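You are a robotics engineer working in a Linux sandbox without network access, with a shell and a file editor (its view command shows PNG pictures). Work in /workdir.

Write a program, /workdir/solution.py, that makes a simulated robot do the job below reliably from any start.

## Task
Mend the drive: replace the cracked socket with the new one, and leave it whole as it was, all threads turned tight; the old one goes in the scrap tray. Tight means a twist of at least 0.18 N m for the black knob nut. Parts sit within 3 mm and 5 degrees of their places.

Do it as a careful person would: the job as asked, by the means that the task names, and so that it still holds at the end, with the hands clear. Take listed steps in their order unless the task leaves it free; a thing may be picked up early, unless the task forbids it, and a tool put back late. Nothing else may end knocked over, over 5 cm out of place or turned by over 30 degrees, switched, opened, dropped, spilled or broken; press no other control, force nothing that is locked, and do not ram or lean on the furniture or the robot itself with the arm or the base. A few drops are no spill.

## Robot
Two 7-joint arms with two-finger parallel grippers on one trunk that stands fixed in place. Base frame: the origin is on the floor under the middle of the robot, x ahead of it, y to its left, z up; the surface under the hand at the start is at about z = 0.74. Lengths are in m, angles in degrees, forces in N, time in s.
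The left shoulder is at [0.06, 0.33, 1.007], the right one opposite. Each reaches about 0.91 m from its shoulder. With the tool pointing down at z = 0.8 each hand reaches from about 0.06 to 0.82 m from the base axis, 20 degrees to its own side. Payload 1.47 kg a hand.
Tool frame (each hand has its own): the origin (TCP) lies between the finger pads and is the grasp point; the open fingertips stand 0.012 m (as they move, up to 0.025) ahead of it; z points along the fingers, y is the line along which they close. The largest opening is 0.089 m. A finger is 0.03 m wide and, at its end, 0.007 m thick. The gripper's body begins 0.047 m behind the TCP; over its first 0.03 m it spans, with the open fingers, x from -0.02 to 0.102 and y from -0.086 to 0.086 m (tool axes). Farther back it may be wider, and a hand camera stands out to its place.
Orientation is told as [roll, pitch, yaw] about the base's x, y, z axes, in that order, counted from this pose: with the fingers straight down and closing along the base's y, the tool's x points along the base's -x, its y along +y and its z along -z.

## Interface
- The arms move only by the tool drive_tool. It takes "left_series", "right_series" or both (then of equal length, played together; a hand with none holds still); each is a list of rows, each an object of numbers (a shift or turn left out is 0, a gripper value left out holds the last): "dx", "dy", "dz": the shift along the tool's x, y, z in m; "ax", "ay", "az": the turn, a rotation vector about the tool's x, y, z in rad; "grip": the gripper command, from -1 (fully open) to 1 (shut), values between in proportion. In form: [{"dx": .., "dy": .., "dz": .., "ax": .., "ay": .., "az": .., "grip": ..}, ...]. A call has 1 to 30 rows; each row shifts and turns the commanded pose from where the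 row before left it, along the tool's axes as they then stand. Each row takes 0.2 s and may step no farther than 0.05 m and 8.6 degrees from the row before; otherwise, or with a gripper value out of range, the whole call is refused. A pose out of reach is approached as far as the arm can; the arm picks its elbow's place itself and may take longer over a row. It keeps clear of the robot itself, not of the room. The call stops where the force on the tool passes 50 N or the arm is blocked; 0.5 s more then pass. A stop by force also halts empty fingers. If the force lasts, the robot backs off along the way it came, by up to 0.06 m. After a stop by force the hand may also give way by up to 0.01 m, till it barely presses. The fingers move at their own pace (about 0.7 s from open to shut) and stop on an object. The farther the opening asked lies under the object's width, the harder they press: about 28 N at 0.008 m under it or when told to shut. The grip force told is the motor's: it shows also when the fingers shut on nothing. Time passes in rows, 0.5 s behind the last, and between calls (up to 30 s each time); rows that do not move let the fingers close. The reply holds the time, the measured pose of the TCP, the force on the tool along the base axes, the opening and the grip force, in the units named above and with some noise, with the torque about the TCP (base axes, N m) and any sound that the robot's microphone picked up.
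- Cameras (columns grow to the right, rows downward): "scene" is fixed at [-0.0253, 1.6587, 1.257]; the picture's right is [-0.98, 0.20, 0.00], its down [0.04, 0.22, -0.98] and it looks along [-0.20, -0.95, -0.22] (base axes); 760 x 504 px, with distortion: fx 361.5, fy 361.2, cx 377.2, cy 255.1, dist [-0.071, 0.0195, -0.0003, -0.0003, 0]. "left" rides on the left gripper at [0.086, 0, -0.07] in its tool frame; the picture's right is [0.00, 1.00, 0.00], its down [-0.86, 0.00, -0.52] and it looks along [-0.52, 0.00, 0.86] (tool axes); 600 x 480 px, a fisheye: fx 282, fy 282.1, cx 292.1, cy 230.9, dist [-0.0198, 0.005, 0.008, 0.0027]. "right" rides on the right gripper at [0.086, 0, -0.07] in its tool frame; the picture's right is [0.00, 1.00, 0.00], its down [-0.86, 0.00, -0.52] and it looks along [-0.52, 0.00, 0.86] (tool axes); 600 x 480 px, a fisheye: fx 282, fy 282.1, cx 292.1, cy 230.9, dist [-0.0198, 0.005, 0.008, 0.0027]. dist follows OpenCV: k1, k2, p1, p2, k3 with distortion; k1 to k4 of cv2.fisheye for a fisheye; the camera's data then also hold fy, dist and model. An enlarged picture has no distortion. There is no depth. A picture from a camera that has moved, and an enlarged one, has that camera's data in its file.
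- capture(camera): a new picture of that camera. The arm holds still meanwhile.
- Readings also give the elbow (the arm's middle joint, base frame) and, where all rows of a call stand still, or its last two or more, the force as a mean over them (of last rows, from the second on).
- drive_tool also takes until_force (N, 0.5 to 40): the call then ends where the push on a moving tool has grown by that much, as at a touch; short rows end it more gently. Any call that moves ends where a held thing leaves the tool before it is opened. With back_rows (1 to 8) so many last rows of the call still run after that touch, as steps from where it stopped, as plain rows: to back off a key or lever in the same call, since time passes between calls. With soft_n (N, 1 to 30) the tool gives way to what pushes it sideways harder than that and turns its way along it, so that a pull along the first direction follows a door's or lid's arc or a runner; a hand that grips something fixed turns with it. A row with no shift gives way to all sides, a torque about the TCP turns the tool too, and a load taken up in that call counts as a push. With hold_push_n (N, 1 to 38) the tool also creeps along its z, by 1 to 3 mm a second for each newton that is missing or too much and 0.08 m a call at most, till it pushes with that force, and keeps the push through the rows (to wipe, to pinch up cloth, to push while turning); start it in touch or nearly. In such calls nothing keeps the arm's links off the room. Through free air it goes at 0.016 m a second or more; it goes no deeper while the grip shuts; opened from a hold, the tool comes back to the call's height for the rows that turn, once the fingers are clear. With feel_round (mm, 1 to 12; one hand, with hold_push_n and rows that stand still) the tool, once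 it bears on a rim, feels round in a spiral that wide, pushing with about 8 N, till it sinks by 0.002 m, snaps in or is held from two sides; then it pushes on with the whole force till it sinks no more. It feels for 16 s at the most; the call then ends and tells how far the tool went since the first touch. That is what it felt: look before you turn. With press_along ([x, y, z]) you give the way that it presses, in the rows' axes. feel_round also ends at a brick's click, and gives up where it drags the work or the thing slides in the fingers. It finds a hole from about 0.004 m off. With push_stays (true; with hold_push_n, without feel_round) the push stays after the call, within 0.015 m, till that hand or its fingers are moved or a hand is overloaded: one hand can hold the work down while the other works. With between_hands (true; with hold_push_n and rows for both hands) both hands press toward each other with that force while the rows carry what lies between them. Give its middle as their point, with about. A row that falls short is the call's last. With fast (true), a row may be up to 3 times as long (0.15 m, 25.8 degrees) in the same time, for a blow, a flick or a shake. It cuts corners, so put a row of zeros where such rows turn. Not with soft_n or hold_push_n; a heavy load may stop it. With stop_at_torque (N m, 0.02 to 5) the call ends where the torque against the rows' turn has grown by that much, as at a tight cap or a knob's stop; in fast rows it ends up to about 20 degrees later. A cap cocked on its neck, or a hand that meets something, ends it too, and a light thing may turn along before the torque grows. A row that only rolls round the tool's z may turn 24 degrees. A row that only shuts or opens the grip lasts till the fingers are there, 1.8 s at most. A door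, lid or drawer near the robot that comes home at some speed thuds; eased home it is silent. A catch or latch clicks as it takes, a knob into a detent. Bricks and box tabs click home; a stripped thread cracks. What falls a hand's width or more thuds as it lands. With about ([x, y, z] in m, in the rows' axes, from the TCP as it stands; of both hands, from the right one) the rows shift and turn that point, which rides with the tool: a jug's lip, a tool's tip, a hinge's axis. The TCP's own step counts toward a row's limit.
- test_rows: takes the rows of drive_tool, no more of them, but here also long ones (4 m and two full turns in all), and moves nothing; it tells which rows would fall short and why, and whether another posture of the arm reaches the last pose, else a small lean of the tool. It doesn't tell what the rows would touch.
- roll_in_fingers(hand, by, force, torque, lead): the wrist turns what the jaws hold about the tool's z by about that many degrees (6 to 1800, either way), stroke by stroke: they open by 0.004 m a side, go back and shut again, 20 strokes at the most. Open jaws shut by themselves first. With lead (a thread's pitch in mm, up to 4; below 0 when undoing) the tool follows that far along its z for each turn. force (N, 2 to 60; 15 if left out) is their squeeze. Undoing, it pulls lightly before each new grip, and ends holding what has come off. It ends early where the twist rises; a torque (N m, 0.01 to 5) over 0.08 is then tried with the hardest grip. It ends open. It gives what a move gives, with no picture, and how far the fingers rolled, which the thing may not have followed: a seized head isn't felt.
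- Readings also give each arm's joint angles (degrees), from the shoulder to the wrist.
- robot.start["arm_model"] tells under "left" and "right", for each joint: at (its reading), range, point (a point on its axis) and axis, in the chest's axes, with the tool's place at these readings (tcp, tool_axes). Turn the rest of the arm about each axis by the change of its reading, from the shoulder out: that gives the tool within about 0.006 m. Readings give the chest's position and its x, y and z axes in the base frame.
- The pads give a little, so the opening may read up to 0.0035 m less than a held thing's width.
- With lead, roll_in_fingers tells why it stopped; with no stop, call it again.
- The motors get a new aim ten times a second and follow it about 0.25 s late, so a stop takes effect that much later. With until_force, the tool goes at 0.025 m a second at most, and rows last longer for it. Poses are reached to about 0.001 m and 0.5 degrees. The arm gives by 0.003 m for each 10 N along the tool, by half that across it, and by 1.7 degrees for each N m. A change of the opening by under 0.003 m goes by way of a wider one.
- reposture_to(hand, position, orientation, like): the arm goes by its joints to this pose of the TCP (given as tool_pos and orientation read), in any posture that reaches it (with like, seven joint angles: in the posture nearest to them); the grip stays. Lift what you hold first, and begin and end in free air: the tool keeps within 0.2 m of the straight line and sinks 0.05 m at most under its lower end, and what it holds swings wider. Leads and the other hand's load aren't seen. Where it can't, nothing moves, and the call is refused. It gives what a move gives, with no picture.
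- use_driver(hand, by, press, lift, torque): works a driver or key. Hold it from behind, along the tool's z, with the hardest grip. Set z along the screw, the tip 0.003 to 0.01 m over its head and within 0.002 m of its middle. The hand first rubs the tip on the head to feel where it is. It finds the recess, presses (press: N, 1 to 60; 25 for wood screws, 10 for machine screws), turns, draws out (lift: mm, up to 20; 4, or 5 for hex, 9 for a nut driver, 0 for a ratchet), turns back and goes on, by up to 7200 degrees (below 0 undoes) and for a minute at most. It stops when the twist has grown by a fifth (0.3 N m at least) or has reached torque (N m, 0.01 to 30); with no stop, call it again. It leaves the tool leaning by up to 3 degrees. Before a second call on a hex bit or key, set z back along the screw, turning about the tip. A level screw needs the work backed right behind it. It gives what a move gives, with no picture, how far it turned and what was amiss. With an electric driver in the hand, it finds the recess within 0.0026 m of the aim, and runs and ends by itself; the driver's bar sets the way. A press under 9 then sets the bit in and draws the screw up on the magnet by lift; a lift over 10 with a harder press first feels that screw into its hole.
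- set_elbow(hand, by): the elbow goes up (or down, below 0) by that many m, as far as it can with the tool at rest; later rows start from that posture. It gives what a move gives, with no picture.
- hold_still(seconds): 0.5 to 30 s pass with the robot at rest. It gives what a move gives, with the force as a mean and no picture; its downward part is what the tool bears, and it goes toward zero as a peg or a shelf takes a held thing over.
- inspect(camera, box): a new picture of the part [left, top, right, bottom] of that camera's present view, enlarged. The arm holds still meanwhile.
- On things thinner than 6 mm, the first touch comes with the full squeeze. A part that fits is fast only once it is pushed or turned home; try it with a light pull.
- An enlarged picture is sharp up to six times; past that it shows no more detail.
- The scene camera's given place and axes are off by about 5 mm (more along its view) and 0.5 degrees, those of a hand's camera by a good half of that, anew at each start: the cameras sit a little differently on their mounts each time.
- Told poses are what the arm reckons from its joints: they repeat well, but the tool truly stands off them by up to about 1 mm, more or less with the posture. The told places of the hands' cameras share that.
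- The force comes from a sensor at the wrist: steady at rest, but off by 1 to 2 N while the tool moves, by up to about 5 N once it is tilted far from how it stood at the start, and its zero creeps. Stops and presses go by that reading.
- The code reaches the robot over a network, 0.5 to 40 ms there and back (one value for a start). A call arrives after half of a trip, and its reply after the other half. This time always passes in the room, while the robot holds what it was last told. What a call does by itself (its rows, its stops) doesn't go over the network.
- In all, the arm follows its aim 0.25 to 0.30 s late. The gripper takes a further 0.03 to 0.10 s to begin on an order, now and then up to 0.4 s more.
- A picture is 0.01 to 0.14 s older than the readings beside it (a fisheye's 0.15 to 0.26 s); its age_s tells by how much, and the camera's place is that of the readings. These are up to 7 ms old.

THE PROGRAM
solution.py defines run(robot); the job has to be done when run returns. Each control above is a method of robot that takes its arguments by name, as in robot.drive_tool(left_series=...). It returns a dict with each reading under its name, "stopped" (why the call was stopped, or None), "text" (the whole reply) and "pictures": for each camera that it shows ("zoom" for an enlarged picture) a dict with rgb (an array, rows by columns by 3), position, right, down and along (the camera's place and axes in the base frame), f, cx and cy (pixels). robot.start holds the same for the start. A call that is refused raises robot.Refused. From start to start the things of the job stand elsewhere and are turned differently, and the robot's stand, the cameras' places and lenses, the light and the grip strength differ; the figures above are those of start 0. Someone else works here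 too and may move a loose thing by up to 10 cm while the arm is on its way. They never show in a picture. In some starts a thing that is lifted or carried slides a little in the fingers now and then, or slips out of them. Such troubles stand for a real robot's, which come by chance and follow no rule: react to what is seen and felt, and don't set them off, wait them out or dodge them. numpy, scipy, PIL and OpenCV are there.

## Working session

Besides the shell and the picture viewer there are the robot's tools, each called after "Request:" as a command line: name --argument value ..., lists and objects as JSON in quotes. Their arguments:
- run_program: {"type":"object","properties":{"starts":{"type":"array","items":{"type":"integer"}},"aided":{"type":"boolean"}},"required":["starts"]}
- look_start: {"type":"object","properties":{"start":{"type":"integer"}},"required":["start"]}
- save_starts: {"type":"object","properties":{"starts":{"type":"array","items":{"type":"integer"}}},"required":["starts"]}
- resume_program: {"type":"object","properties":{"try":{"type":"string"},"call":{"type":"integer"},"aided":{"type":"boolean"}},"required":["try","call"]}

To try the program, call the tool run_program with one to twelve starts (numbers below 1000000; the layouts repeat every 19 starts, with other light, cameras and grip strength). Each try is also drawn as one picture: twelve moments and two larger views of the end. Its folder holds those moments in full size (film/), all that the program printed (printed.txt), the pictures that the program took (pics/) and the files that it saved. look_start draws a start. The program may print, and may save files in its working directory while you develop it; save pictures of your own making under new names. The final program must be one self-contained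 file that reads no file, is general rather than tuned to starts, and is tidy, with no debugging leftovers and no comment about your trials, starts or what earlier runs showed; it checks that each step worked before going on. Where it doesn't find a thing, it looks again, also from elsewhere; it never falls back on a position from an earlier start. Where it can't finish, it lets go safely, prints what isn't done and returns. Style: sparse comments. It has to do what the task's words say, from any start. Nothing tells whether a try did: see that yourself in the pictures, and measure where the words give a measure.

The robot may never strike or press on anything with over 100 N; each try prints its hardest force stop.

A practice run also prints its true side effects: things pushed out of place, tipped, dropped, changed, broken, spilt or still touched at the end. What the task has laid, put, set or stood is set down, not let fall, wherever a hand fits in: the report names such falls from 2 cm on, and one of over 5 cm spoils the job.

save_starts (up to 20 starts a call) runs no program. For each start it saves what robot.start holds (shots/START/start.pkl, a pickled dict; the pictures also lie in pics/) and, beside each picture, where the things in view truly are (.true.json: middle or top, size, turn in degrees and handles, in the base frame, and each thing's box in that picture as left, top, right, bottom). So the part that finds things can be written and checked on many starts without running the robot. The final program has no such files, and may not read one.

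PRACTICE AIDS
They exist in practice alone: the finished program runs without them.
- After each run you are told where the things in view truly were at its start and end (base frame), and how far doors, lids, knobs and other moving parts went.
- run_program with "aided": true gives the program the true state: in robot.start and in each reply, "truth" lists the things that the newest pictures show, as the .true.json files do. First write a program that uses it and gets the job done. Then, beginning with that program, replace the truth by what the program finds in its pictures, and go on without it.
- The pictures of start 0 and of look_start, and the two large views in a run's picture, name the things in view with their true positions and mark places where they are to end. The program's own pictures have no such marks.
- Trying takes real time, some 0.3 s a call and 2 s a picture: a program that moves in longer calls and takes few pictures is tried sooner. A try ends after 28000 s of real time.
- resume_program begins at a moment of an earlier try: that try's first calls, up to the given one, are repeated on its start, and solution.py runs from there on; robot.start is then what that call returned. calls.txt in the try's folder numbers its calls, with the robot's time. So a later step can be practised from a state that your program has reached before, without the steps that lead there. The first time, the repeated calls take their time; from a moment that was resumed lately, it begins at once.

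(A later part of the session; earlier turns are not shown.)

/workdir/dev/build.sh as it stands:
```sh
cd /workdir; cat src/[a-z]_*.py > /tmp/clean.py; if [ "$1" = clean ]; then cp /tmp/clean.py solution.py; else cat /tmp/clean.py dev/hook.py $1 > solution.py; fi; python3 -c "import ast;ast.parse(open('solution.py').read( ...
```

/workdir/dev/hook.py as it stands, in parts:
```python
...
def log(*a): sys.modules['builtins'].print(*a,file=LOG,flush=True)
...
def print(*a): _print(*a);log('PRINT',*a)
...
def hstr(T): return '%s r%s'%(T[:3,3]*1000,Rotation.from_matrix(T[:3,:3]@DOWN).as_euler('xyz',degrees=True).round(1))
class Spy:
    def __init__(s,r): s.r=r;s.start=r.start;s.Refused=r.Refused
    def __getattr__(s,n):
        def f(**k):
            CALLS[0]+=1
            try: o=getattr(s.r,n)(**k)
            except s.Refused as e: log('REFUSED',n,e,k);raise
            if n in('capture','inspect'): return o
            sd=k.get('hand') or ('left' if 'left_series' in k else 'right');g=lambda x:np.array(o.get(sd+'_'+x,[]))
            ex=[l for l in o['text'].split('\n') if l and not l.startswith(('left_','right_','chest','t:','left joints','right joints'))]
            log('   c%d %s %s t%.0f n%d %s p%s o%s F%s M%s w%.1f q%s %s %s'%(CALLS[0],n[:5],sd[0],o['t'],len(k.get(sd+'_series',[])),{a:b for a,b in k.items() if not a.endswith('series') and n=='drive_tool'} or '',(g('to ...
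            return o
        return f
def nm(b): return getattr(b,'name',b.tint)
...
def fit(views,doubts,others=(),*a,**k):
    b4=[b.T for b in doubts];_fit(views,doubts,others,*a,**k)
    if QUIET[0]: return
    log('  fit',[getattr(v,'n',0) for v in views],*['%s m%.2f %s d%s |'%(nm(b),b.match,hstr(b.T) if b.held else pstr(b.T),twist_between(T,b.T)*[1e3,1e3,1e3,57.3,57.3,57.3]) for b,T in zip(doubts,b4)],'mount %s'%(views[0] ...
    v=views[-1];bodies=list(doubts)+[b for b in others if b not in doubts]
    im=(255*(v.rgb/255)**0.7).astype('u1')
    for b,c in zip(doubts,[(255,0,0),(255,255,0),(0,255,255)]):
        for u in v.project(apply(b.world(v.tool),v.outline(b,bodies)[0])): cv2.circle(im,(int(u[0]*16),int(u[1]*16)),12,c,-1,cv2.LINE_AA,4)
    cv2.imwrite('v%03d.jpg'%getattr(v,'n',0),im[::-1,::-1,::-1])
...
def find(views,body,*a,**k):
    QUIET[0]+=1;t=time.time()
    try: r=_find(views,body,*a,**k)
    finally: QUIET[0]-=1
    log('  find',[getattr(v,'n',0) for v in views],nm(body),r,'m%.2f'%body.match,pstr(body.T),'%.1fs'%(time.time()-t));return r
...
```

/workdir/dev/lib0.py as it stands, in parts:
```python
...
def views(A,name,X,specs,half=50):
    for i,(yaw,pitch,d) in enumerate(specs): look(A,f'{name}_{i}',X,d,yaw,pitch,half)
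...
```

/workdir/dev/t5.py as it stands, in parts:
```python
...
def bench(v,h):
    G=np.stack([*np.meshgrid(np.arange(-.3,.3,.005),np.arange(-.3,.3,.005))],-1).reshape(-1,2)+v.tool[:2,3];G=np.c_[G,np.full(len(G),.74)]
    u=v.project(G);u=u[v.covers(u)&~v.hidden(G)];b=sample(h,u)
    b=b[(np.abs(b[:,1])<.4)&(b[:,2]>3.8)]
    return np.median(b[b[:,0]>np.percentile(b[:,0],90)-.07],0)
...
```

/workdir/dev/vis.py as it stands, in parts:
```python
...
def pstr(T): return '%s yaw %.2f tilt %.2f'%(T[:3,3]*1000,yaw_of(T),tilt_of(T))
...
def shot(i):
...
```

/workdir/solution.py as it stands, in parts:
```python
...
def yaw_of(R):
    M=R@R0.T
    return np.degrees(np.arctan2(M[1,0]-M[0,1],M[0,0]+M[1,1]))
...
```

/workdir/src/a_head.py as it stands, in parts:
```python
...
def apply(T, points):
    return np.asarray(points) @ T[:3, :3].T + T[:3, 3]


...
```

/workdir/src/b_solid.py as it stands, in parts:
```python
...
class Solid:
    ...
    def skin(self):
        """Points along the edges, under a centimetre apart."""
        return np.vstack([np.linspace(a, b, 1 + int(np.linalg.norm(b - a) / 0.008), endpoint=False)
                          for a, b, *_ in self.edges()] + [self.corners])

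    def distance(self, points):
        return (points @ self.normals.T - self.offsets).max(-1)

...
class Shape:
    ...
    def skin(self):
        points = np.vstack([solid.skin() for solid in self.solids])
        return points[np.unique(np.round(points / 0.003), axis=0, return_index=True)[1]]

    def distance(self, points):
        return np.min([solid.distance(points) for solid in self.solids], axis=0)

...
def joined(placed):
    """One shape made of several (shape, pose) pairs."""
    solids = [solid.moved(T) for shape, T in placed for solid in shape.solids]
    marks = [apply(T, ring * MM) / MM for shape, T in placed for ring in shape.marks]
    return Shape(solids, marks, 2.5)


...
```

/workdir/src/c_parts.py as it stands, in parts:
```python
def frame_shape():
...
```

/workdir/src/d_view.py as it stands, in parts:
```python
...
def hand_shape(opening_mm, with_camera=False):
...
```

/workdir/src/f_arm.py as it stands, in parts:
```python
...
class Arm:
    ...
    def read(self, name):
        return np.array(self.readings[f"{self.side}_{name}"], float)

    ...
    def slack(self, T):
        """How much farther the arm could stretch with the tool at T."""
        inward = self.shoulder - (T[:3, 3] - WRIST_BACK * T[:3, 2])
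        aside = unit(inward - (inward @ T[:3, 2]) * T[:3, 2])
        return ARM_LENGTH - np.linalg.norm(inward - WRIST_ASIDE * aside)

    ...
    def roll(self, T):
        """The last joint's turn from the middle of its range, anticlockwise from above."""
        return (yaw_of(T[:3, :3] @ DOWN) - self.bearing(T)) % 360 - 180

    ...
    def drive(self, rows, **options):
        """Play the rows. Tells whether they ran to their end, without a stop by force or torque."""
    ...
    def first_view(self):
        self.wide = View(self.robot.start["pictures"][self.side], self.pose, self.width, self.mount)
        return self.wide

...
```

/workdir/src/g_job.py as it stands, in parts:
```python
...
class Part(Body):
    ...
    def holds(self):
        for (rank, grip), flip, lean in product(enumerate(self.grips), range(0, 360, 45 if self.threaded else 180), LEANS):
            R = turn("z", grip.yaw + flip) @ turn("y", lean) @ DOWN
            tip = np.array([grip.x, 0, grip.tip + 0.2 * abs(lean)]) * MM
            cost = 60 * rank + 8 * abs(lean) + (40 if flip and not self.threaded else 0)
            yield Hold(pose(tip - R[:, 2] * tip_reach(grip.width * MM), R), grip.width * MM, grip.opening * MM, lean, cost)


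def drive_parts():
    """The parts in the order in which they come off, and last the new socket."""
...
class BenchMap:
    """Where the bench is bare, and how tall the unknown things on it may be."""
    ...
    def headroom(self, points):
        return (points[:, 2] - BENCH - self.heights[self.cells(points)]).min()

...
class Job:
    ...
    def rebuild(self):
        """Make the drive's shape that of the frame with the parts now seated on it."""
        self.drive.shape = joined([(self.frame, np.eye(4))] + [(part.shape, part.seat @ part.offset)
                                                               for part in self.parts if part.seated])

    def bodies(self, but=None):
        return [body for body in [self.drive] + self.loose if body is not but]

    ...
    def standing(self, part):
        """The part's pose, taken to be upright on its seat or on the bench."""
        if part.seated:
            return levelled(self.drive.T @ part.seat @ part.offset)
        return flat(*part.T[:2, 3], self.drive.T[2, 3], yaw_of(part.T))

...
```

View /tmp/m10.png

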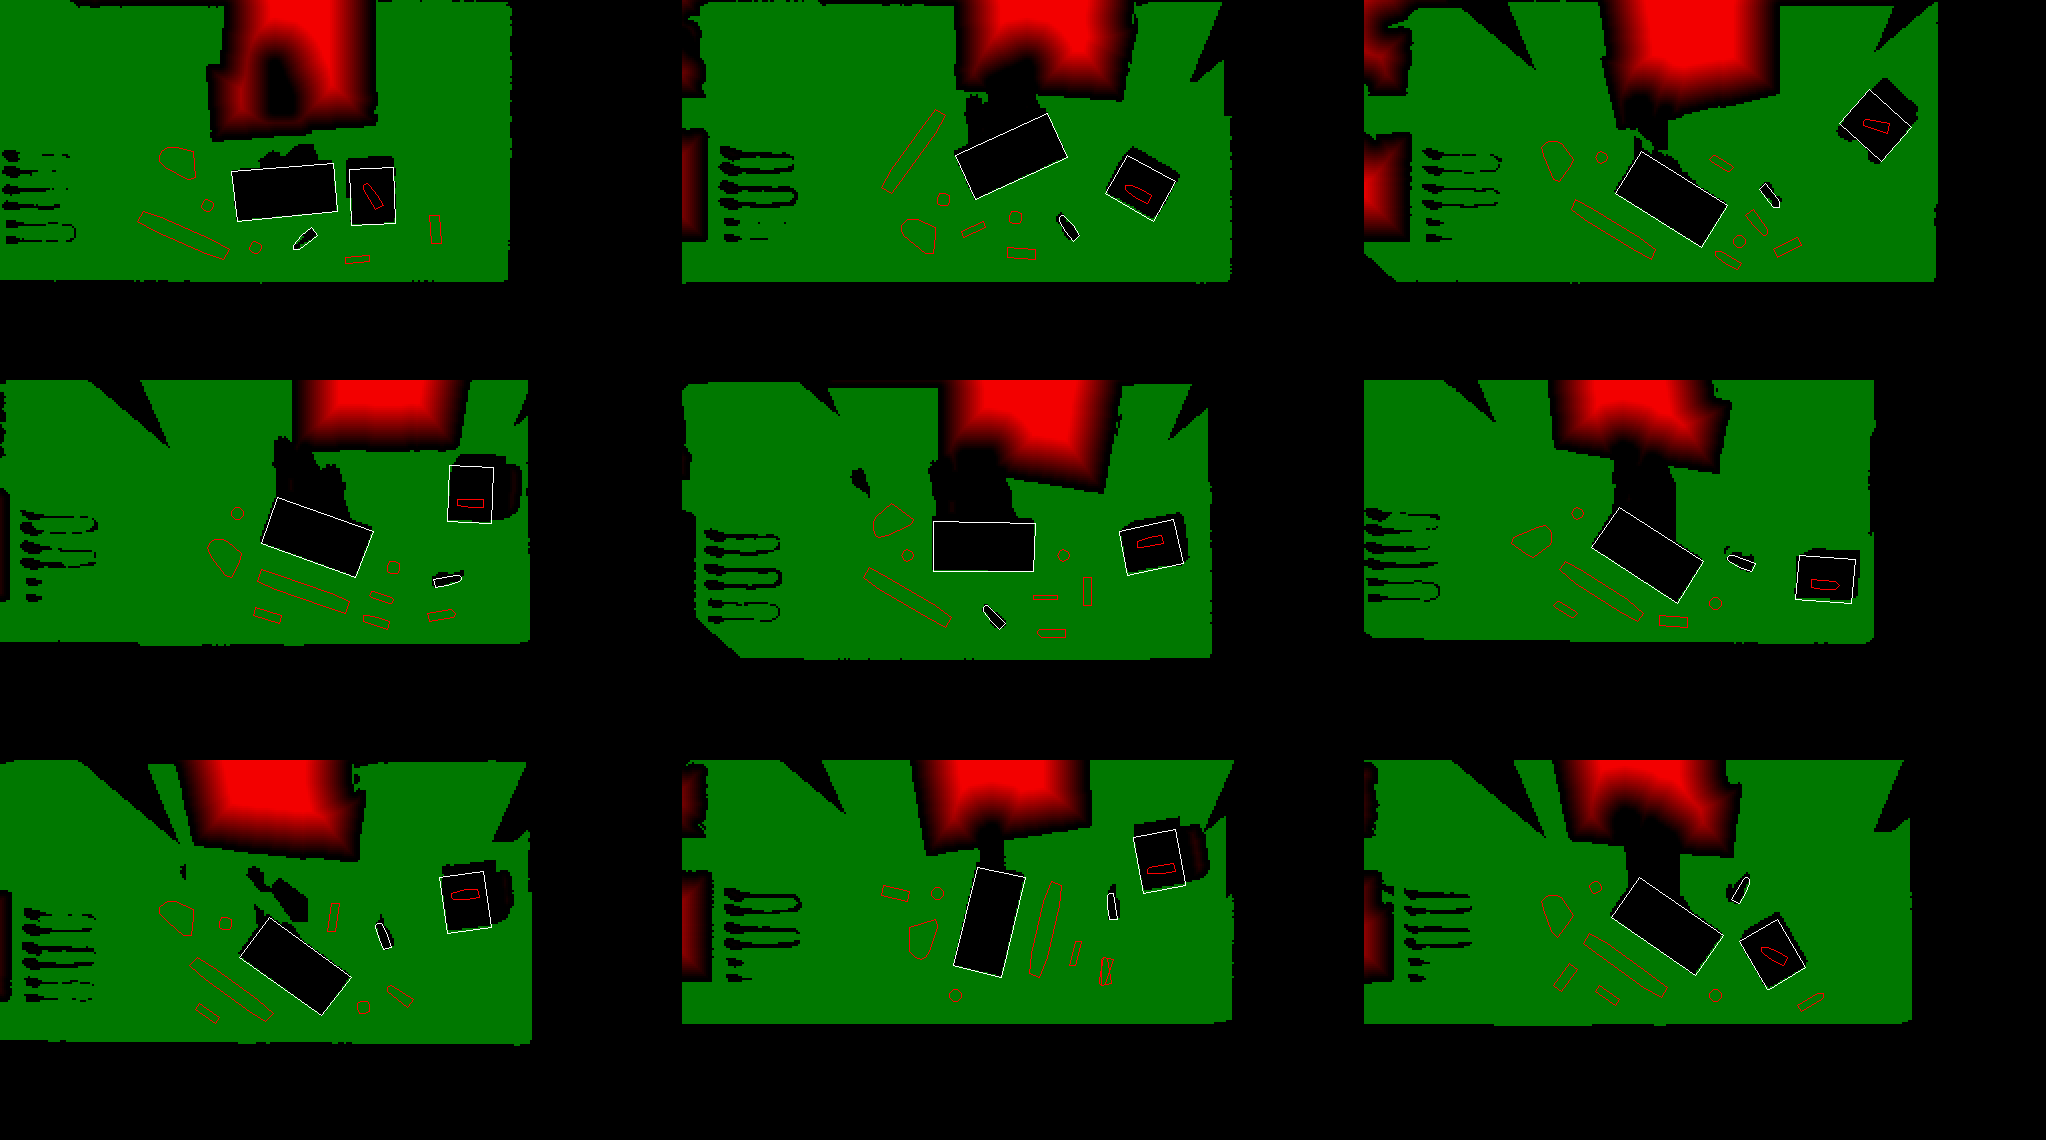

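View /workdir/start0/pics/000_left.png

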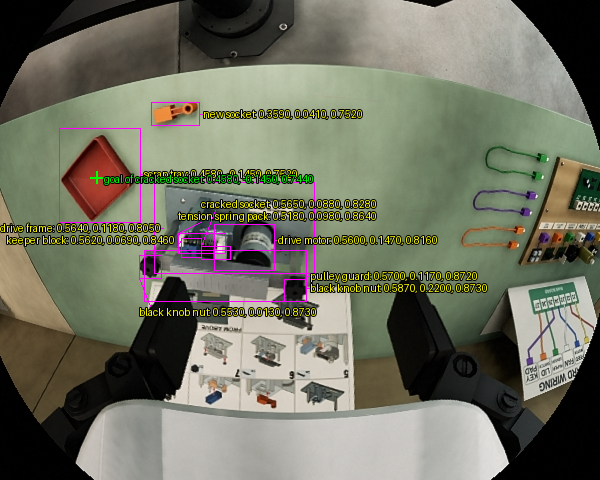

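```bash
cd /workdir && cat > dev/t8.py <<'E'
exec(open('/workdir/dev/vis.py').read())
exec(open('/workdir/src/f_arm.py').read());exec(open('/workdir/src/g_job.py').read())
class R:
    Refused=KeyError
for i in map(int,sys.argv[1:]):
    V,L=shot(i);R.start=V[0].d;J=Job(R);t=time.time()
    V=[a.first_view() for a in J.arms];J.drive.T=L['drive frame'];J.main=J.arms[0]
    J.new.T=L['new socket'];J.loose=[J.new];find(V,J.tray,[J.drive],(.55,0),.5,least=.25);J.loose.append(J.tray)
    J.bench=BenchMap(V,J.bodies());print(i,pstr(J.drive.T))
    for p in J.parts[2:7]:
        out=[]
        for h in p.holds():
            if h.lean: continue
            tool=J.standing(p)@h.tool;hand=hand_shape(round(h.opening/MM),True)
            out.append('r%.0f s%.0f h%.0f g%.1f'%(J.main.roll(tool),J.main.slack(tool)*1e3,J.bench.headroom(apply(tool,hand.skin))*1e3,gap(J.drive.shape,J.drive.T,hand,tool)*1e3))
        print('  ',p.name,*out,sep=' | ');p.seated=False;J.rebuild()
E
python3 dev/t8.py 0 6 7 10 12 15 16 18; cat shots/10/pics/000_scene.true.json | head -c 2500
```

```text
0 [570.89 116.78 740.  ] yaw -100.00 tilt 0.00
   | guard | r-77 s153 h130 g4.6 | r103 s153 h130 g4.6
   | spring pack | r-73 s193 h120 g2.9 | r107 s193 h120 g2.9
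   | motor | r-82 s168 h103 g8.9 | r98 s168 h103 g8.9
   | keeper | r17 s147 h104 g-2.3 | r-163 s147 h104 g-2.3
   | cracked socket | r16 s157 h87 g-8.6 | r-164 s157 h87 g-8.6 | r-73 s151 h84 g-6.8 | r107 s151 h84 g-6.8
6 [678.99  97.37 740.  ] yaw -87.00 tilt 0.00
   | guard | r-66 s49 h130 g4.6 | r114 s49 h130 g4.6
   | spring pack | r-62 s81 h120 g2.9 | r118 s81 h120 g2.9
   | motor | r-70 s70 h103 g8.9 | r110 s70 h103 g8.9
   | keeper | r27 s34 h104 g-2.3 | r-153 s34 h104 g-2.3
   | cracked socket | r26 s46 h87 g-8.6 | r-154 s46 h87 g-8.6 | r-63 s37 h84 g-6.8 | r117 s37 h84 g-6.8
7 [577.29 172.82 740.  ] yaw -152.00 tilt 0.00
   | guard | r-135 s166 h130 g4.6 | r45 s166 h130 g4.6
   | spring pack | r-137 s219 h120 g2.9 | r43 s219 h120 g2.9
   | motor | r-138 s143 h103 g8.9 | r42 s143 h103 g8.9
   | keeper | r-41 s204 h104 g-2.3 | r139 s204 h104 g-2.3
   | cracked socket | r-43 s197 h87 g-8.6 | r137 s197 h87 g-8.6 | r-131 s208 h84 g-6.8 | r49 s208 h84 g-6.8
10 [574.97 191.61 740.  ] yaw -85.00 tilt 0.00
   | guard | r-70 s173 h130 g4.6 | r110 s173 h130 g4.6
   | spring pack | r-65 s208 h120 g2.9 | r115 s208 h120 g2.9
   | motor | r-74 s193 h103 g8.9 | r106 s193 h103 g8.9
   | keeper | r25 s161 h104 g-2.3 | r-155 s161 h104 g-2.3
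   | cracked socket | r23 s174 h87 g-8.6 | r-157 s174 h87 g-8.6 | r-65 s166 h84 g-6.8 | r115 s166 h84 g-6.8
12 [555.94 131.29 740.  ] yaw -122.00 tilt 0.00
   | guard | r-100 s172 h130 g4.6 | r80 s172 h130 g4.6
   | spring pack | r-98 s224 h120 g2.9 | r82 s224 h120 g2.9
   | motor | r-105 s171 h103 g8.9 | r75 s171 h103 g8.9
   | keeper | r-5 s185 h104 g-2.3 | r175 s185 h104 g-2.3
   | cracked socket | r-7 s188 h87 g-8.6 | r173 s188 h87 g-8.6 | r-95 s189 h84 g-6.8 | r85 s189 h84 g-6.8
15 [617.87 190.19 740.  ] yaw -123.00 tilt 0.00
   | guard | r-109 s133 h130 g4.6 | r71 s133 h130 g4.6
   | spring pack | r-108 s187 h120 g2.9 | r72 s187 h120 g2.9
   | motor | r-113 s125 h103 g8.9 | r67 s125 h103 g8.9
   | keeper | r-14 s152 h104 g-2.3 | r166 s152 h104 g-2.3
   | cracked socket | r-16 s152 h87 g-8.6 | r164 s152 h87 g-8.6 | r-104 s156 h84 g-6.8 | r76 s156 h84 g-6.8
16 [537.66 160.89 740.  ] yaw -126.00 tilt 0.00
   | guard | r-106 s198 h130 g4.6 | r74 s198 h130 g4.6
   | spring pack | r-105 s252 h120 g2.9 | r75 s252 h120 g2.9
   | motor | r-111 s193 h103 g8.9 | r69 s193 h103 g8.9
   | keeper | r-11 s216 h104 g-2.3 | r169 s216 h104 g-2.3
   | cracked socket | r-13 s218 h87 g-8.6 | r167 s218 h87 g-8.6 | r-101 s221 h84 g-6.8 | r79 s221 h84 g-6.8
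18 [638.73 141.98 740.  ] yaw -125.00 tilt 0.00
   | guard | r-107 s101 h130 g4.6 | r73 s101 h130 g4.6
   | spring pack | r-106 s155 h120 g2.9 | r74 s155 h120 g2.9
   | motor | r-111 s94 h103 g8.9 | r69 s94 h103 g8.9
   | keeper | r-13 s118 h104 g-2.3 | r167 s118 h104 g-2.3
   | cracked socket | r-14 s118 h87 g-8.6 | r166 s118 h87 g-8.6 | r-103 s122 h84 g-6.8 | r77 s122 h84 g-6.8
{"time_s": 0.0, "things": [{"name": "drive frame", "centre": [0.568, 0.191, 0.805], "size": [0.254, 0.123, 0.13], "yaw": -85.0, "tilt": 0, "foot_top_z": [0.74, 0.87], "box": [128, 174, 195, 229]}, {"name": "new socket", "centre": [0.448, 0.143, 0.752], "size": [0.067, 0.022, 0.024], "yaw": -48.0, "tilt": 0, "foot_top_z": [0.74, 0.764], "box": [191, 204, 198, 217]}, {"name": "keeper block", "centre": [0.579, 0.144, 0.846], "size": [0.022, 0.068, 0.02], "yaw": -85.0, "tilt": 0, "foot_top_z": [0.836, 0.857], "box": [162, 178, 172, 186]}, {"name": "drive motor", "centre": [0.557, 0.219, 0.816], "size": [0.085, 0.084, 0.128], "yaw": -85.0, "tilt": 0, "foot_top_z": [0.752, 0.88], "box": [143, 183, 170, 214]}, {"name": "pulley guard", "centre": [0.575, 0.192, 0.872], "size": [0.236, 0.037, 0.029], "yaw": -85.0, "tilt": 0, "foot_top_z": [0.857, 0.886], "box": [132, 169, 178, 198]}, {"name": "tension spring pack", "centre": [0.53, 0.16, 0.864], "size": [0.061, 0.014, 0.014], "yaw": -85.0, "tilt": 0, "foot_top_z": [0.857, 0.871], "box": [164, 176, 177, 186]}, {"name": "black knob nut", "centre": [0.566, 0.296, 0.873], "size": [0.03, 0.03, 0.02], "yaw": -85.0, "tilt": 0, "foot_top_z": [0.863, 0.883], "box": [132, 187, 141, 194]}, {"name": "black knob nut", "centre": [0.584, 0.087, 0.873], "size": [0.03, 0.03, 0.02], "yaw": -85.0, "tilt": 0, "foot_top_z": [0.863, 0.883], "box": [168, 165, 176, 173]}, {"name":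 "cracked socket", "centre": [0.577, 0.162, 0.828], "size": [0.067, 0.022, 0.024], "yaw": -85.0, "tilt": 0, "foot_top_z": [0.816, 0.84], "box": [157, 186, 168, 194]}, {"name": "scrap tray", "top": [0.561, -0.026, 0.744], "size": [0.128, 0.098], "yaw": -176.0}, {"name": "scrap tray", "centre": [0.561, -0.026, 0.752], "size": [0.14, 0.11, 0.025], "yaw": -179.0, "tilt": 0, "foot_top_z": [0.74, 0.765], "box": [180, 177, 221, 198]}]}
```

View /workdir/shots/10/pics/000_scene.png

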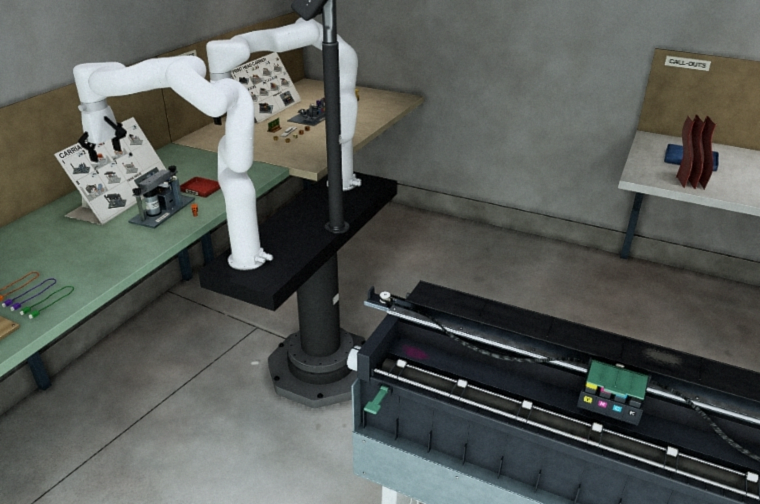

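```bash
cd /workdir && cat > dev/t9.py <<'E'
exec(open('/workdir/dev/vis.py').read())
exec(open('/workdir/src/f_arm.py').read());exec(open('/workdir/src/g_job.py').read())
P=drive_parts();fr=frame_shape()
for k,p in enumerate(P[:7]):
    D=joined([(fr,np.eye(4))]+[(q.shape,q.seat) for q in P[k:7]])
    for h in p.holds():
        if h.lean or (p.threaded and k): continue
        tool=p.seat@h.tool;hand=hand_shape(round(h.opening/MM),True);res=[]
        for i,s in enumerate(hand.solids):
            for j,d in enumerate(D.solids):
                g=min(d.distance(apply(tool,s.skin())).min(),s.distance(apply(inv(tool),d.skin())).min())
                if g<0.002: res.append('h%d d%s %.1f'%(i,(d.centre*1e3).round(),g*1e3))
        print(p.name,(tool[:3,3]*1e3).round(1),round(yaw_of(tool[:3,:3]@DOWN)),res)
E
python3 dev/t9.py; sed -n '/^def run/,$p' runs/011_start0/solution.py | head -70;  sed -n '/^def run/,$p' runs/010_start0/solution.py | head -70
```

```text
knob nut 1 [-105.     0.   158.1] 22 []
knob nut 1 [-105.     0.   158.1] 68 []
knob nut 1 [-105.     0.   158.1] 112 []
knob nut 1 [-105.     0.   158.1] 158 []
knob nut 1 [-105.     0.   158.1] -158 []
knob nut 1 [-105.     0.   158.1] -112 []
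knob nut 1 [-105.     0.   158.1] -68 []
knob nut 1 [-105.     0.   158.1] -22 []
guard [  0.    0.  152.2] 180 []
guard [  0.    0.  152.2] 0 []
spring pack [ 27.5 -48.  144.9] 180 []
spring pack [ 27.5 -48.  144.9] 0 []
motor [-42.2   0.  121.7] 180 []
motor [-42.2   0.  121.7] 0 []
keeper [ 47.8   0.  127.9] -90 []
keeper [ 47.8   0.  127.9] 90 []
cracked socket [ 29.3   0.  103.2] -90 []
cracked socket [ 29.3   0.  103.2] 90 []
cracked socket [ 47.8   0.  107.6] 180 ['h3 d[ 48. -25.  86.] -3.5', 'h3 d[ 48. -25. 104.] -3.5', 'h4 d[ 48. -25. 104.] -5.9', 'h5 d[ 53. -48.  64.] -3.2', 'h5 d[ 53. -48. 120.] -6.8', 'h5 d[ 48. -25. 104.] 1.1', 'h7 d[48. 25. 86.] -3.5', 'h7 d[ 48.  25. 104.] -3.5', 'h8 d[ 48.  25. 104.] -5.9', 'h9 d[ 48.  25. 104.] 1.1']
cracked socket [ 47.8   0.  107.6] 0 ['h3 d[48. 25. 86.] -3.5', 'h3 d[ 48.  25. 104.] -3.5', 'h4 d[ 48.  25. 104.] -5.9', 'h5 d[ 48.  25. 104.] 1.1', 'h7 d[ 48. -25.  86.] -3.5', 'h7 d[ 48. -25. 104.] -3.5', 'h8 d[ 48. -25. 104.] -5.9', 'h9 d[ 53. -48.  64.] -3.2', 'h9 d[ 53. -48. 120.] -6.8', 'h9 d[ 48. -25. 104.] 1.1']
def run(robot):
    L=Arm(robot,'left');Rr=Arm(robot,'right')
    goy(L,[0.5,0.15,1.0],170)
    # side look at the left gripper by the right camera
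    Rr.last=L.last
    pick(L,D(29.5,0,84),DY+270,0.076,0.067,'old');logtruth(L.last,'crack')
    L.by([0,0,0.06])
    goy(L,[0.458,-0.145,0.9],120);L.snap('tray')
    putdown(L,[0.458,-0.145],120,0.744+0.028,0.078,0.9);L.snap('c_put');logtruth(L.last,'crack')
    views(L,'tA',[0.458,-0.145,0.75],[(30,0,.25),(90,0,.25),(150,0,.25)],110)
    goy(L,[0.5,0.05,1.0],100)
    views(L,'fA',D(30,0,90),[(30,0,.2),(80,0,.2),(140,0,.2),(200,0,.2),(260,0,.2),(320,0,.2)],90)
    views(L,'fB',D(0,0,60),[(260,0,.33),(170,0,.33),(80,0,.33),(20,-20,.33)],130)
    views(L,'nB',[0.359,0.041,0.752],[(20,-25,.2),(60,0,.18),(120,0,.18),(180,0,.18),(240,0,.18)],65)
    views(L,'kB',[0.38,0.221,0.75],[(240,0,.18),(170,0,.18),(100,0,.18)],70)
    views(L,'uB',[0.4,0.45,0.75],[(100,0,.17),(170,0,.17),(240,0,.17)],50)
    goy(L,[0.4,0.45,1.0],200);goy(L,[0.6,0.42,1.0],200)
    views(L,'gB',[0.62,0.418,0.754],[(260,0,.3),(170,0,.3),(100,0,.3),(40,0,.3)],130)
    logtruth(L.last)
def run(robot):
    L=Arm(robot,'left')
    L.upd(robot.reposture_to(hand='left',position=[0.5,0.15,1.0],orientation=[0,0,80],like=[20,10,0,110,0,70,-80]));L.extra();L.sync();L.st('rep')
    pick(L,D(27.5,-48,119.5),DY+180,0.028,0.012,'spring');logtruth(L.last,'spring')
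    L.by([0,0,0.04])
    putdown(L,[0.40,0.33],DY+180,0.74+0.028,0.03);L.snap('s_put');logtruth(L.last,'spring')
    views(L,'sB',[0.40,0.33,0.747],[(80,0,.17),(140,0,.17),(200,0,.17),(260,0,.17)],70)
    goy(L,[0.4,0.33,1.0],80)
    pick(L,D(-40.5,0,100),DY+180,0.07,0.05,'motor',F=12);logtruth(L.last,'motor')
    L.by([0,0,0.11]);L.snap('motor_high')
    putdown(L,[0.50,0.40],DY+180,0.74+0.088+0.023,0.07,1.04);L.snap('m_put');logtruth(L.last,'motor')
    views(L,'mB',[0.50,0.39,0.81],[(80,0,.27),(140,0,.27),(200,0,.27),(260,0,.27),(320,0,.27),(20,-25,.3)],90)
    goy(L,[0.5,0.2,1.0],80)
    pick(L,D(47.5,0,103),DY+270,0.04,0.022,'keeper');logtruth(L.last,'keeper')
    L.by([0,0,0.06])
    putdown(L,[0.38,0.22],DY+270,0.74+0.031,0.04);L.snap('k_put');logtruth(L.last,'keeper')
    goy(L,[0.5,0.2,1.0],80)
    views(L,'cA',D(30,0,90),[(30,0,.2),(80,0,.2),(140,0,.2),(200,0,.2),(260,0,.2),(320,0,.2)],70)
    logtruth(L.last)
```

```bash
cd /workdir && python3 - <<'E'
s=open('dev/hook.py').read()
s=s.replace("            if n in('capture','inspect'): return o\n","            if 'truth' in o: TRUTH[0]=o['truth']\n            if n in('capture','inspect'): return o\n")
s=s.replace("class Spy:","TRUTH=[None]\ndef tstr(name):\n    key={'dull':'frame','red':'scrap'}.get(name,name).split()[0]\n    T=TRUTH[0] or [];T=T if isinstance(T,list) else T.get('things',[])\n    return ' '.join('{%s y%s t%s z%s}'%(t['centre'],t.get('yaw'),t.get('tilt'),t.get('foot_top_z')) for t in T if key in t['name'] and 'centre' in t)\nclass Spy:")
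s=s.replace("    v=views[-1];bodies","    if TRUTH[0]: log('     true',*[tstr(nm(b)) for b in doubts])\n    v=views[-1];bodies")
open('dev/hook.py','w').write(s)
E
bash dev/build.sh
```

```text
1357 solution.py
```

Request:
run_program --starts '[0,2]' --aided true

```text
start 0: the program ran to its end; ended at 1055 s after 652 calls; force stops 0; side effects: none; picture: runs/012_start0/film.png
truly, at the start (base frame, m): drive frame middle [0.564, 0.118, 0.805], turned -100.0 degrees; new socket middle [0.359, 0.041, 0.752], turned -84.0 degrees; keeper block middle [0.562, 0.069, 0.846], turned -100.0 degrees; drive motor middle [0.56, 0.147, 0.816], turned -100.0 degrees; pulley guard middle [0.57, 0.117, 0.872], turned -100.0 degrees; tension spring pack middle [0.518, 0.098, 0.864], turned -100.0 degrees; black knob nut middle [0.587, 0.22, 0.873], turned -100.0 degrees; black knob nut middle [0.553, 0.013, 0.873], turned -100.0 degrees; cracked socket middle [0.565, 0.088, 0.828], turned -100.0 degrees; scrap tray top [0.458, -0.145, 0.744], turned -58.0 degrees; scrap tray middle [0.458, -0.145, 0.752], turned -60.0 degrees
truly, at the end (base frame, m): drive frame middle [0.562, 0.118, 0.805], turned -100.0 degrees; new socket middle [0.564, 0.088, 0.828], turned -100.0 degrees; keeper block middle [0.561, 0.069, 0.846], turned -100.0 degrees; drive motor middle [0.559, 0.148, 0.816], turned -100.0 degrees; pulley guard middle [0.569, 0.116, 0.872], turned -99.0 degrees; tension spring pack middle [0.517, 0.098, 0.864], turned -100.0 degrees; black knob nut middle [0.586, 0.22, 0.873], turned 100.0 degrees; black knob nut middle [0.551, 0.013, 0.873], turned 175.0 degrees; cracked socket middle [0.471, -0.167, 0.756], turned -152.0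 degrees; scrap tray top [0.462, -0.149, 0.744], turned -58.0 degrees
The drive is mended.

start 2: the program ran to its end; ended at 377 s after 210 calls; force stops 0; side effects: dr spring is still touched; picture: runs/012_start2/film.png
truly, at the start (base frame, m): drive frame middle [0.601, 0.149, 0.805], turned -81.0 degrees; new socket middle [0.424, 0.09, 0.752], turned -81.0 degrees; keeper block middle [0.614, 0.102, 0.846], turned -81.0 degrees; drive motor middle [0.588, 0.176, 0.816], turned -81.0 degrees; pulley guard middle [0.607, 0.15, 0.872], turned -81.0 degrees; tension spring pack middle [0.564, 0.116, 0.864], turned -81.0 degrees; black knob nut middle [0.592, 0.254, 0.873], turned -81.0 degrees; black knob nut middle [0.623, 0.046, 0.873], turned -81.0 degrees; cracked socket middle [0.612, 0.121, 0.828], turned -81.0 degrees; scrap tray top [0.553, -0.223, 0.744], turned -86.0 degrees; scrap tray middle [0.553, -0.223, 0.752], turned -89.0 degrees
truly, at the end (base frame, m): drive frame middle [0.6, 0.149, 0.805], turned -81.0 degrees; new socket middle [0.424, 0.09, 0.752], turned -81.0 degrees; keeper block middle [0.614, 0.102, 0.846], turned -81.0 degrees; drive motor middle [0.588, 0.176, 0.816], turned -81.0 degrees; pulley guard middle [0.715, 0.294, 0.754], turned -81.0 degrees; tension spring pack middle [0.279, 0.488, 1.08], turned 36.0 degrees; black knob nut middle [0.595, 0.355, 0.75], turned 98.0 degrees; black knob nut middle [0.55, -0.051, 0.75], turned 98.0 degrees; cracked socket middle [0.611, 0.121, 0.828], turned -81.0 degrees; scrap tray top [0.553, -0.223, 0.744], turned -86.0 degrees
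spring pack: there is no room on the bench for the spring pack
Stopped: there is no room on the bench for the spring pack. Not done: take off the spring pack; take off the motor; take off the keeper; put the cracked socket in the scrap tray; fit the new socket; fit the keeper; fit the motor; fit the spring pack; fit the guard; fit the knob nut 2; fit the knob nut 1.
```

```bash
cd /workdir; tail -1 runs/012_start*/log.txt; cat > dev/lg.sh <<'E'
# usage: lg.sh run from to  (compact log)
sed -n "${2:-1},${3:-9999}p" /workdir/runs/$1/log.txt | sed -E 's/\[ +/[/g; s/ +/ /g; s/ \]/]/g; s/ q\[[^]]*\]//; s/(\.[0-9])[0-9]+( |\])/&/g' | cut -c1-${4:-260}
E
grep -n '^>\|PRINT' runs/012_start0/log.txt | tr '\n' ';'; bash dev/lg.sh 012_start0 1 75
```

```text
1:> hunt dull    (real 0);15:> hunt red    (real 23);17:> hunt new socket    (real 27);19:> carry knob nut 1   (real 39);20:> pick left knob nut 1 lean 0 (real 39);34:> unscrew left lean 0 (real 58);92:> park left knob nut 1 (real 164);102:> carry knob nut 2   (real 174);103:> pick left knob nut 2 lean 0 (real 174);118:> unscrew left lean 0 (real 187);181:> park left knob nut 2 (real 289);191:> carry guard   (real 302);192:> pick left guard lean 0 (real 302);208:> park left guard (real 316);218:> carry spring pack   (real 325);219:> pick left spring pack lean 0 (real 325);235:> park left spring pack (real 339);245:> carry motor   (real 350);246:> pick left motor lean 0 (real 350);262:> park left motor (real 365);272:> carry keeper   (real 375);273:> pick left keeper lean 0 (real 375);289:> park left keeper (real 389);299:> carry cracked socket   (real 399);300:> pick left cracked socket lean 0 (real 399);316:> scrap left cracked socket (real 413);328:> carry new socket   (real 427);329:> pick left new socket lean 0 (real 427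);345:> install left new socket (real 440);355:> push_home left  (real 451);362:> carry keeper   (real 458);363:> pick left keeper lean 0 (real 458);379:> install left keeper (real 470);389:> push_home left  (real 480);396:> carry motor   (real 487);397:> pick left motor lean 0 (real 487);413:> install left motor (real 501);422:> push_home left  (real 510);429:> carry spring pack   (real 518);430:> pick left spring pack lean 0 (real 518);446:> install left spring pack (real 529);456:> push_home left  (real 539);463:> carry guard   (real 547);464:> pick left guard lean 0 (real 547);480:> install left guard (real 559);490:> push_home left  (real 569);497:> carry knob nut 2   (real 578);498:> pick left knob nut 2 lean 0 (real 578);514:> install left knob nut 2 (real 591);524:> thread left knob nut 2  (real 604);634:> carry knob nut 1   (real 765);635:> pick left knob nut 1 lean 0 (real 765);651:> install left knob nut 1 (real 777);661:> thread left knob nut 1  (real 789);769:PRINT The drive is mended.;> hunt dull (real 0)
 find [0, 0] dull True m0.50 [568.47 119.61 742.75] y-99.3 t0.4 2.8s
 c1 repos r t6 n0 p[279.4 -490.2 1096.9] o[-0.2 -0.1 143.9] F[0. -0.3 0.] M[0.02 -0.01 -0.01] w88.8 
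 c2 drive r t8 n3 p[280.4 -490.3 1096.8] o[-0.1 0.1 144.] F[0.04 0.06 -0.19] M[-0.01 0.01 0.] w88.8 
 c3 repos l t10 n0 p[520.7 104.7 999.6] o[0.2 -0.1 17.3] F[-0.7 0.4 0.4] M[-0.05 -0.11 0.01] w88.8 
 c4 drive l t11 n3 p[520.7 104.5 1000.] o[-0.3 0.1 17.8] F[-0.63 -0.06 0.01] M[0.03 -0.1 0.01] w88.8 
 c6 repos l t14 n0 p[586.8 30.6 1000.4] o[-0.1 -18. 107.6] F[0. 0.3 -0.2] M[-0.04 0. 0.] w88.8 
 c7 drive l t15 n3 p[585.7 32. 999.4] o[0.1 -18. 107.5] F[-0.27 0.38 -0.65] M[-0.04 -0.04 -0.01] w88.8 
 c9 repos l t17 n0 p[592.9 127.1 1000.] o[0.3 8. -162.6] F[0. -0.1 -0.3] M[0.02 0. 0.] w88.8 
 c10 drive l t18 n3 p[593.2 127.5 1000.2] o[-0.2 8.3 -162.2] F[0.2 0.15 -0.21] M[-0.03 0.04 0.] w88.8 
 c12 repos l t21 n0 p[532.7 205.3 1000.] o[0.2 -15. -67.3] F[-0.5 -0.3 0.4] M[0.05 -0.07 0.02] w88.8 
 c13 drive l t22 n3 p[533.6 204.4 999.7] o[-0.2 -15. -67.7] F[-0.78 -0.6 0.34] M[0.12 -0.1 0.04] w88.8 
 fit [1, 2, 3, 4] dull m0.63 [570.79 116.55 740.44] y-99.3 t0.3 d[2.33 -3.06 -2.31 -0.06 0.1 0.] | mount [0.3 -0.08 -3.23 -0.01 0.03 -0.02]
 true {[0.564, 0.118, 0.805] y-100.0 t0 z[0.74, 0.87]}
> hunt red (real 23)
 find [0, 0, 1, 2, 3, 4] red True m0.62 [459.42 -145. 739.28] y119.3 t0.0 4.2s
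> hunt new socket (real 27)
 find [0, 0, 1, 2, 3, 4] new socket True m0.54 [359.24 39.91 740.36] y-84.1 t0.0 10.7s
> carry knob nut 1 (real 39)
> pick left knob nut 1 lean 0 (real 39)
 c15 repos l t43 n0 p[587.1 219.7 979.7] o[-0.1 -0.1 58.] F[-0.6 0.3 0.] M[-0.06 -0.09 0.] w88.8 
 c16 drive l t44 n3 p[587.2 219.8 969.2] o[-0.1 -0.1 58.1] F[-0.6 -0.2 -0.1] M[0.03 -0.1 0.] w88.8 
 c17 drive l t46 n1 p[587.2 219.8 969.2] o[-0.1 -0.1 58.1] F[-0.44 -0.16 0.05] M[0.02 -0.05 0.] w48.5 
 fit [5] dull m0.88 [571.41 116.87 740.48] y-99.2 t0.2 d[0.62 0.33 0.04 -0.06 0.01 0.13] | knob nut 1 m0.90 [588.06 220.72 864.17] y-93.6 t0.2 d[-0.21 -0.28 -0.17 0.04 0.04 -0.31] | 
 true {[0.564, 0.118, 0.805] y-100.0 t0 z[0.74, 0.87]} {[0.587, 0.22, 0.873] y-100.0 t0 z[0.863, 0.883]} {[0.553, 0.013, 0.873] y-100.0 t0 z[0.863, 0.883]}
 c19 drive l t47 n1 p[587.2 219.8 969.2] o[-0.1 -0.1 58.1] F[-0.46 -0.19 0.22] M[0.02 -0.08 0.] w38.5 
 c20 drive l t51 n17 {'until_force': 5.0} p[587.4 221.3 897.7] o[0.3 0.1 64.] F[-0.7 0. 0.4] M[0. -0.09 0.01] w38.5 
 fit [6] knob nut 1 m0.85 [587.82 220.91 864.43] y-93.7 t0.2 d[-0.24 0.19 0.25 -0.02 0.04 -0.07] | 
 true {[0.587, 0.22, 0.873] y-100.0 t0 z[0.863, 0.883]} {[0.553, 0.013, 0.873] y-100.0 t0 z[0.863, 0.883]}
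 c22 drive l t52 n2 p[588.5 221.1 898.8] o[-0.2 -0.1 64.] F[-0.6 -0.3 0.2] M[0.03 -0.09 0.01] w38.5 
 c23 drive l t53 n2 p[587.4 220.2 898.] o[0.3 0.1 64.] F[-0.6 -0.3 0.] M[0.04 -0.09 0.] w38.5 
 c24 drive l t54 n2 p[587.4 221.2 899.] o[-0.2 -0.1 64.] F[-0.6 0. 0.2] M[-0.01 -0.09 0.] w38.5 
 c25 drive l t55 n1 p[587.6 221.1 899.1] o[-0.3 -0.1 63.7] F[-0.22 -0.28 0.49] M[-0.03 -0.18 -0.02] w29.2 
> unscrew left lean 0 (real 58)
 c26 drive l t58 n13 p[587.3 219.7 899.7] o[0. 0.1 -116.2] F[2.22 -1.89 -5.11] M[-0.07 -0.09 0.01] w29.2 
 c27 drive l t61 n11 p[587.6 220.9 902.7] o[-0.3 -0.1 63.6] F[-0.2 -0.2 0.3] M[0.02 -0.03 0.] w38.5 
 c28 drive l t62 n2 p[587.6 220.9 899.9] o[-0.2 -0.1 63.7] F[-0.6 -0.1 0.] M[0.01 -0.1 0.] w38.5 
 c29 drive l t63 n2 p[588. 221.9 899.9] o[-0.3 -0.1 63.7] F[-0.6 0. 0.] M[-0.01 -0.08 0.] w38.5 
 c30 drive l t64 n2 p[587.6 220.8 898.6] o[-0.2 -0.1 63.7] F[-0.4 0.2 0.1] M[-0.03 -0.07 0.] w38.5 
 c31 drive l t67 n13 p[587.4 220.3 899.3] o[0. -0.2 -115.9] F[2.65 -2.86 -5.89] M[0.03 -0.1 -0.03] w29.2 
 c32 drive l t70 n11 p[587.8 220.7 904.2] o[-0.3 0.3 63.8] F[-0.4 -0.3 0.] M[0.04 -0.07 0.] w38.5 
 c33 drive l t71 n2 p[586.8 221.5 899.9] o[-0.2 -0.2 63.9] F[-0.4 0.1 0.3] M[-0.03 -0.06 0.] w38.5 
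 c34 drive l t72 n2 p[587.8 221.1 899.9] o[-0.2 -0.2 63.4] F[-0.7 0. 0.2] M[0. -0.11 0.] w38.5 
 c35 drive l t73 n2 p[587.6 221.2 899.8] o[-0.6 -0.3 63.9] F[-0.6 -0.3 0.4] M[0.04 -0.1 0.] w38.5 
 c36 drive l t76 n13 p[586.9 219.8 900.5] o[0.2 0.2 -116.3] F[-0.91 -2.3 -5.73] M[-0.01 0.01 0.01] w29.2 
 c37 drive l t79 n11 p[587.9 220.9 904.6] o[-0.5 0. 63.7] F[-0.6 0. 0.1] M[-0.01 -0.09 0.] w38.5 
 c38 drive l t80 n2 p[587.2 221. 900.2] o[-0.5 0. 63.8] F[-0.5 -0.1 0.3] M[0.01 -0.08 0.] w38.5 
 c39 drive l t81 n2 p[587.2 220.9 900.3] o[-0.3 -0.5 63.8] F[-0.6 -0.2 0.] M[0.03 -0.09 0.] w38.5 
 c40 drive l t82 n2 p[588.7 221.6 900.9] o[0. 0.1 63.8] F[-0.4 -0.1 0.2] M[0.01 -0.08 0.01] w38.5 
 c41 drive l t85 n13 p[586.6 219.4 901.5] o[0. -0.2 -116.2] F[-1.91 -2.33 -4.74] M[-0.08 -0.14 0.02] w29.2 
 c42 drive l t88 n11 p[588.4 221.6 904.6] o[-0.1 -0.2 63.6] F[-0.2 -0.1 0.3] M[0.01 -0.04 0.01] w38.5 
 c43 drive l t90 n2 p[587.6 220.6 901.3] o[-0.2 0.3 63.7] F[-0.6 -0.1 0.2] M[0. -0.09 0.01] w38.5 
 c44 drive l t90 n2 p[587.1 221.6 900.8] o[-0.5 -0.3 63.7] F[-0.3 -0.1 0.2] M[0.01 -0.05 0.01] w38.5 
 c45 drive l t91 n2 p[588.6 221. 901.1] o[-0.1 -0.2 63.7] F[-1. -0.1 0.2] M[0.01 -0.15 0.] w38.5 
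 c46 drive l t95 n13 p[586.9 219.8 901.7] o[0. -0.3 -116.5] F[-2.38 -1.93 -5.07] M[-0.06 -0.15 0.] w28.9 
 c47 drive l t98 n11 p[587.8 220.9 905.] o[-0.3 0.1 63.6] F[-0.5 -0.3 0.2] M[0.04 -0.08 0.01] w38.5 
 c48 drive l t98 n2 p[587.7 220.9 901.5] o[-0.3 0.1 63.7] F[-0.7 0.1 0.4] M[-0.02 -0.11 0.] w38.5 
 c49 drive l t102 n13 p[587. 220.1 901.9] o[0.1 0.1 -116.] F[1.24 -2.2 -7.1] M[-0.01 -0.04 -0.01] w28.9 
 c50 drive l t105 n11 p[588.1 221.4 905.9] o[-0.4 -0.3 63.7] F[-0.2 0. 0.6] M[-0.02 -0.05 0.01] w38.5 
 c51 drive l t106 n2 p[587.5 220.7 901.9] o[-0.4 -0.3 63.9] F[-0.6 -0.4 0.5] M[0.05 -0.1 0.] w38.5 
 c52 drive l t107 n2 p[587.6 220.6 901.9] o[0.1 -0.1 63.8] F[-0.7 0. 0.4] M[-0.01 -0.11 0.] w38.5 
 c53 drive l t108 n2 p[587.3 221.9 901.9] o[-0.5 0.2 63.3] F[-0.6 -0.2 0.3] M[0.02 -0.09 0.] w38.5 
 c54 drive l t111 n13 p[586.9 220. 903.1] o[0.2 -0.3 -116.3] F[1.36 -2.78 -5.34] M[-0.04 -0.15 -0.02] w28.9 
 c55 drive l t114 n11 p[587.5 221.8 905.9] o[-0.4 0. 63.5] F[-0.4 0.1 0.3] M[-0.03 -0.07 0.01] w38.5 
 c56 drive l t115 n2 p[587.8 221.1 902.3] o[-0.4 0. 63.6] F[-0.7 0. 0.6] M[-0.01 -0.11 0.01] w38.5 
 c57 drive l t116 n2 p[587.8 221.1 902.5] o[-0.4 0. 63.6] F[-0.6 -0.2 0.5] M[0.01 -0.09 0.] w38.5 
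 c58 drive l t119 n13 p[586.8 220.3 903.1] o[0. 0.1 -116.1] F[2.31 -2.14 -6.69] M[-0.02 -0.15 -0.03] w28.9 
 c59 drive l t122 n11 p[587.1 221. 907.2] o[-0.2 -0.1 63.9] F[-0.6 -0.1 0.3] M[0.01 -0.09 0.] w38.5 
 c60 drive l t123 n2 p[587.3 220.8 902.6] o[-0.1 -0.1 63.8] F[-0.6 0. 0.4] M[-0.01 -0.09 0.01] w38.5 
 c61 drive l t124 n2 p[588.4 220.9 903.3] o[-0.2 -0.1 63.8] F[-0.8 -0.1 0.3] M[0. -0.13 0.01] w38.5 
 c62 drive l t125 n2 p[586.8 221.1 903.2] o[-0.6 -0.2 63.3] F[-0.7 -0.1 0.1] M[-0.01 -0.11 0.] w38.5 
 c63 drive l t128 n13 p[586.7 220.4 903.9] o[0.5 0. -116.4] F[2.22 -2.83 -4.75] M[-0.06 -0.1 -0.01] w28.9 
 c64 drive l t131 n11 p[586.8 221.8 907.2] o[-0.7 -0.2 63.3] F[-0.5 0. 0.6] M[-0.01 -0.08 0.] w38.5 
 c65 drive l t132 n2 p[587.8 220.6 903.] o[-0.2 -0.1 63.9] F[-0.4 -0.1 0.4] M[-0.01 -0.07 0.01] w38.5 
 c66 drive l t133 n2 p[587.6 220.5 904.] o[-0.2 -0.1 63.9] F[-0.4 0.1 0.3] M[-0.02 -0.06 0.01] w38.5 tail: option used in invalid context -- 1
```

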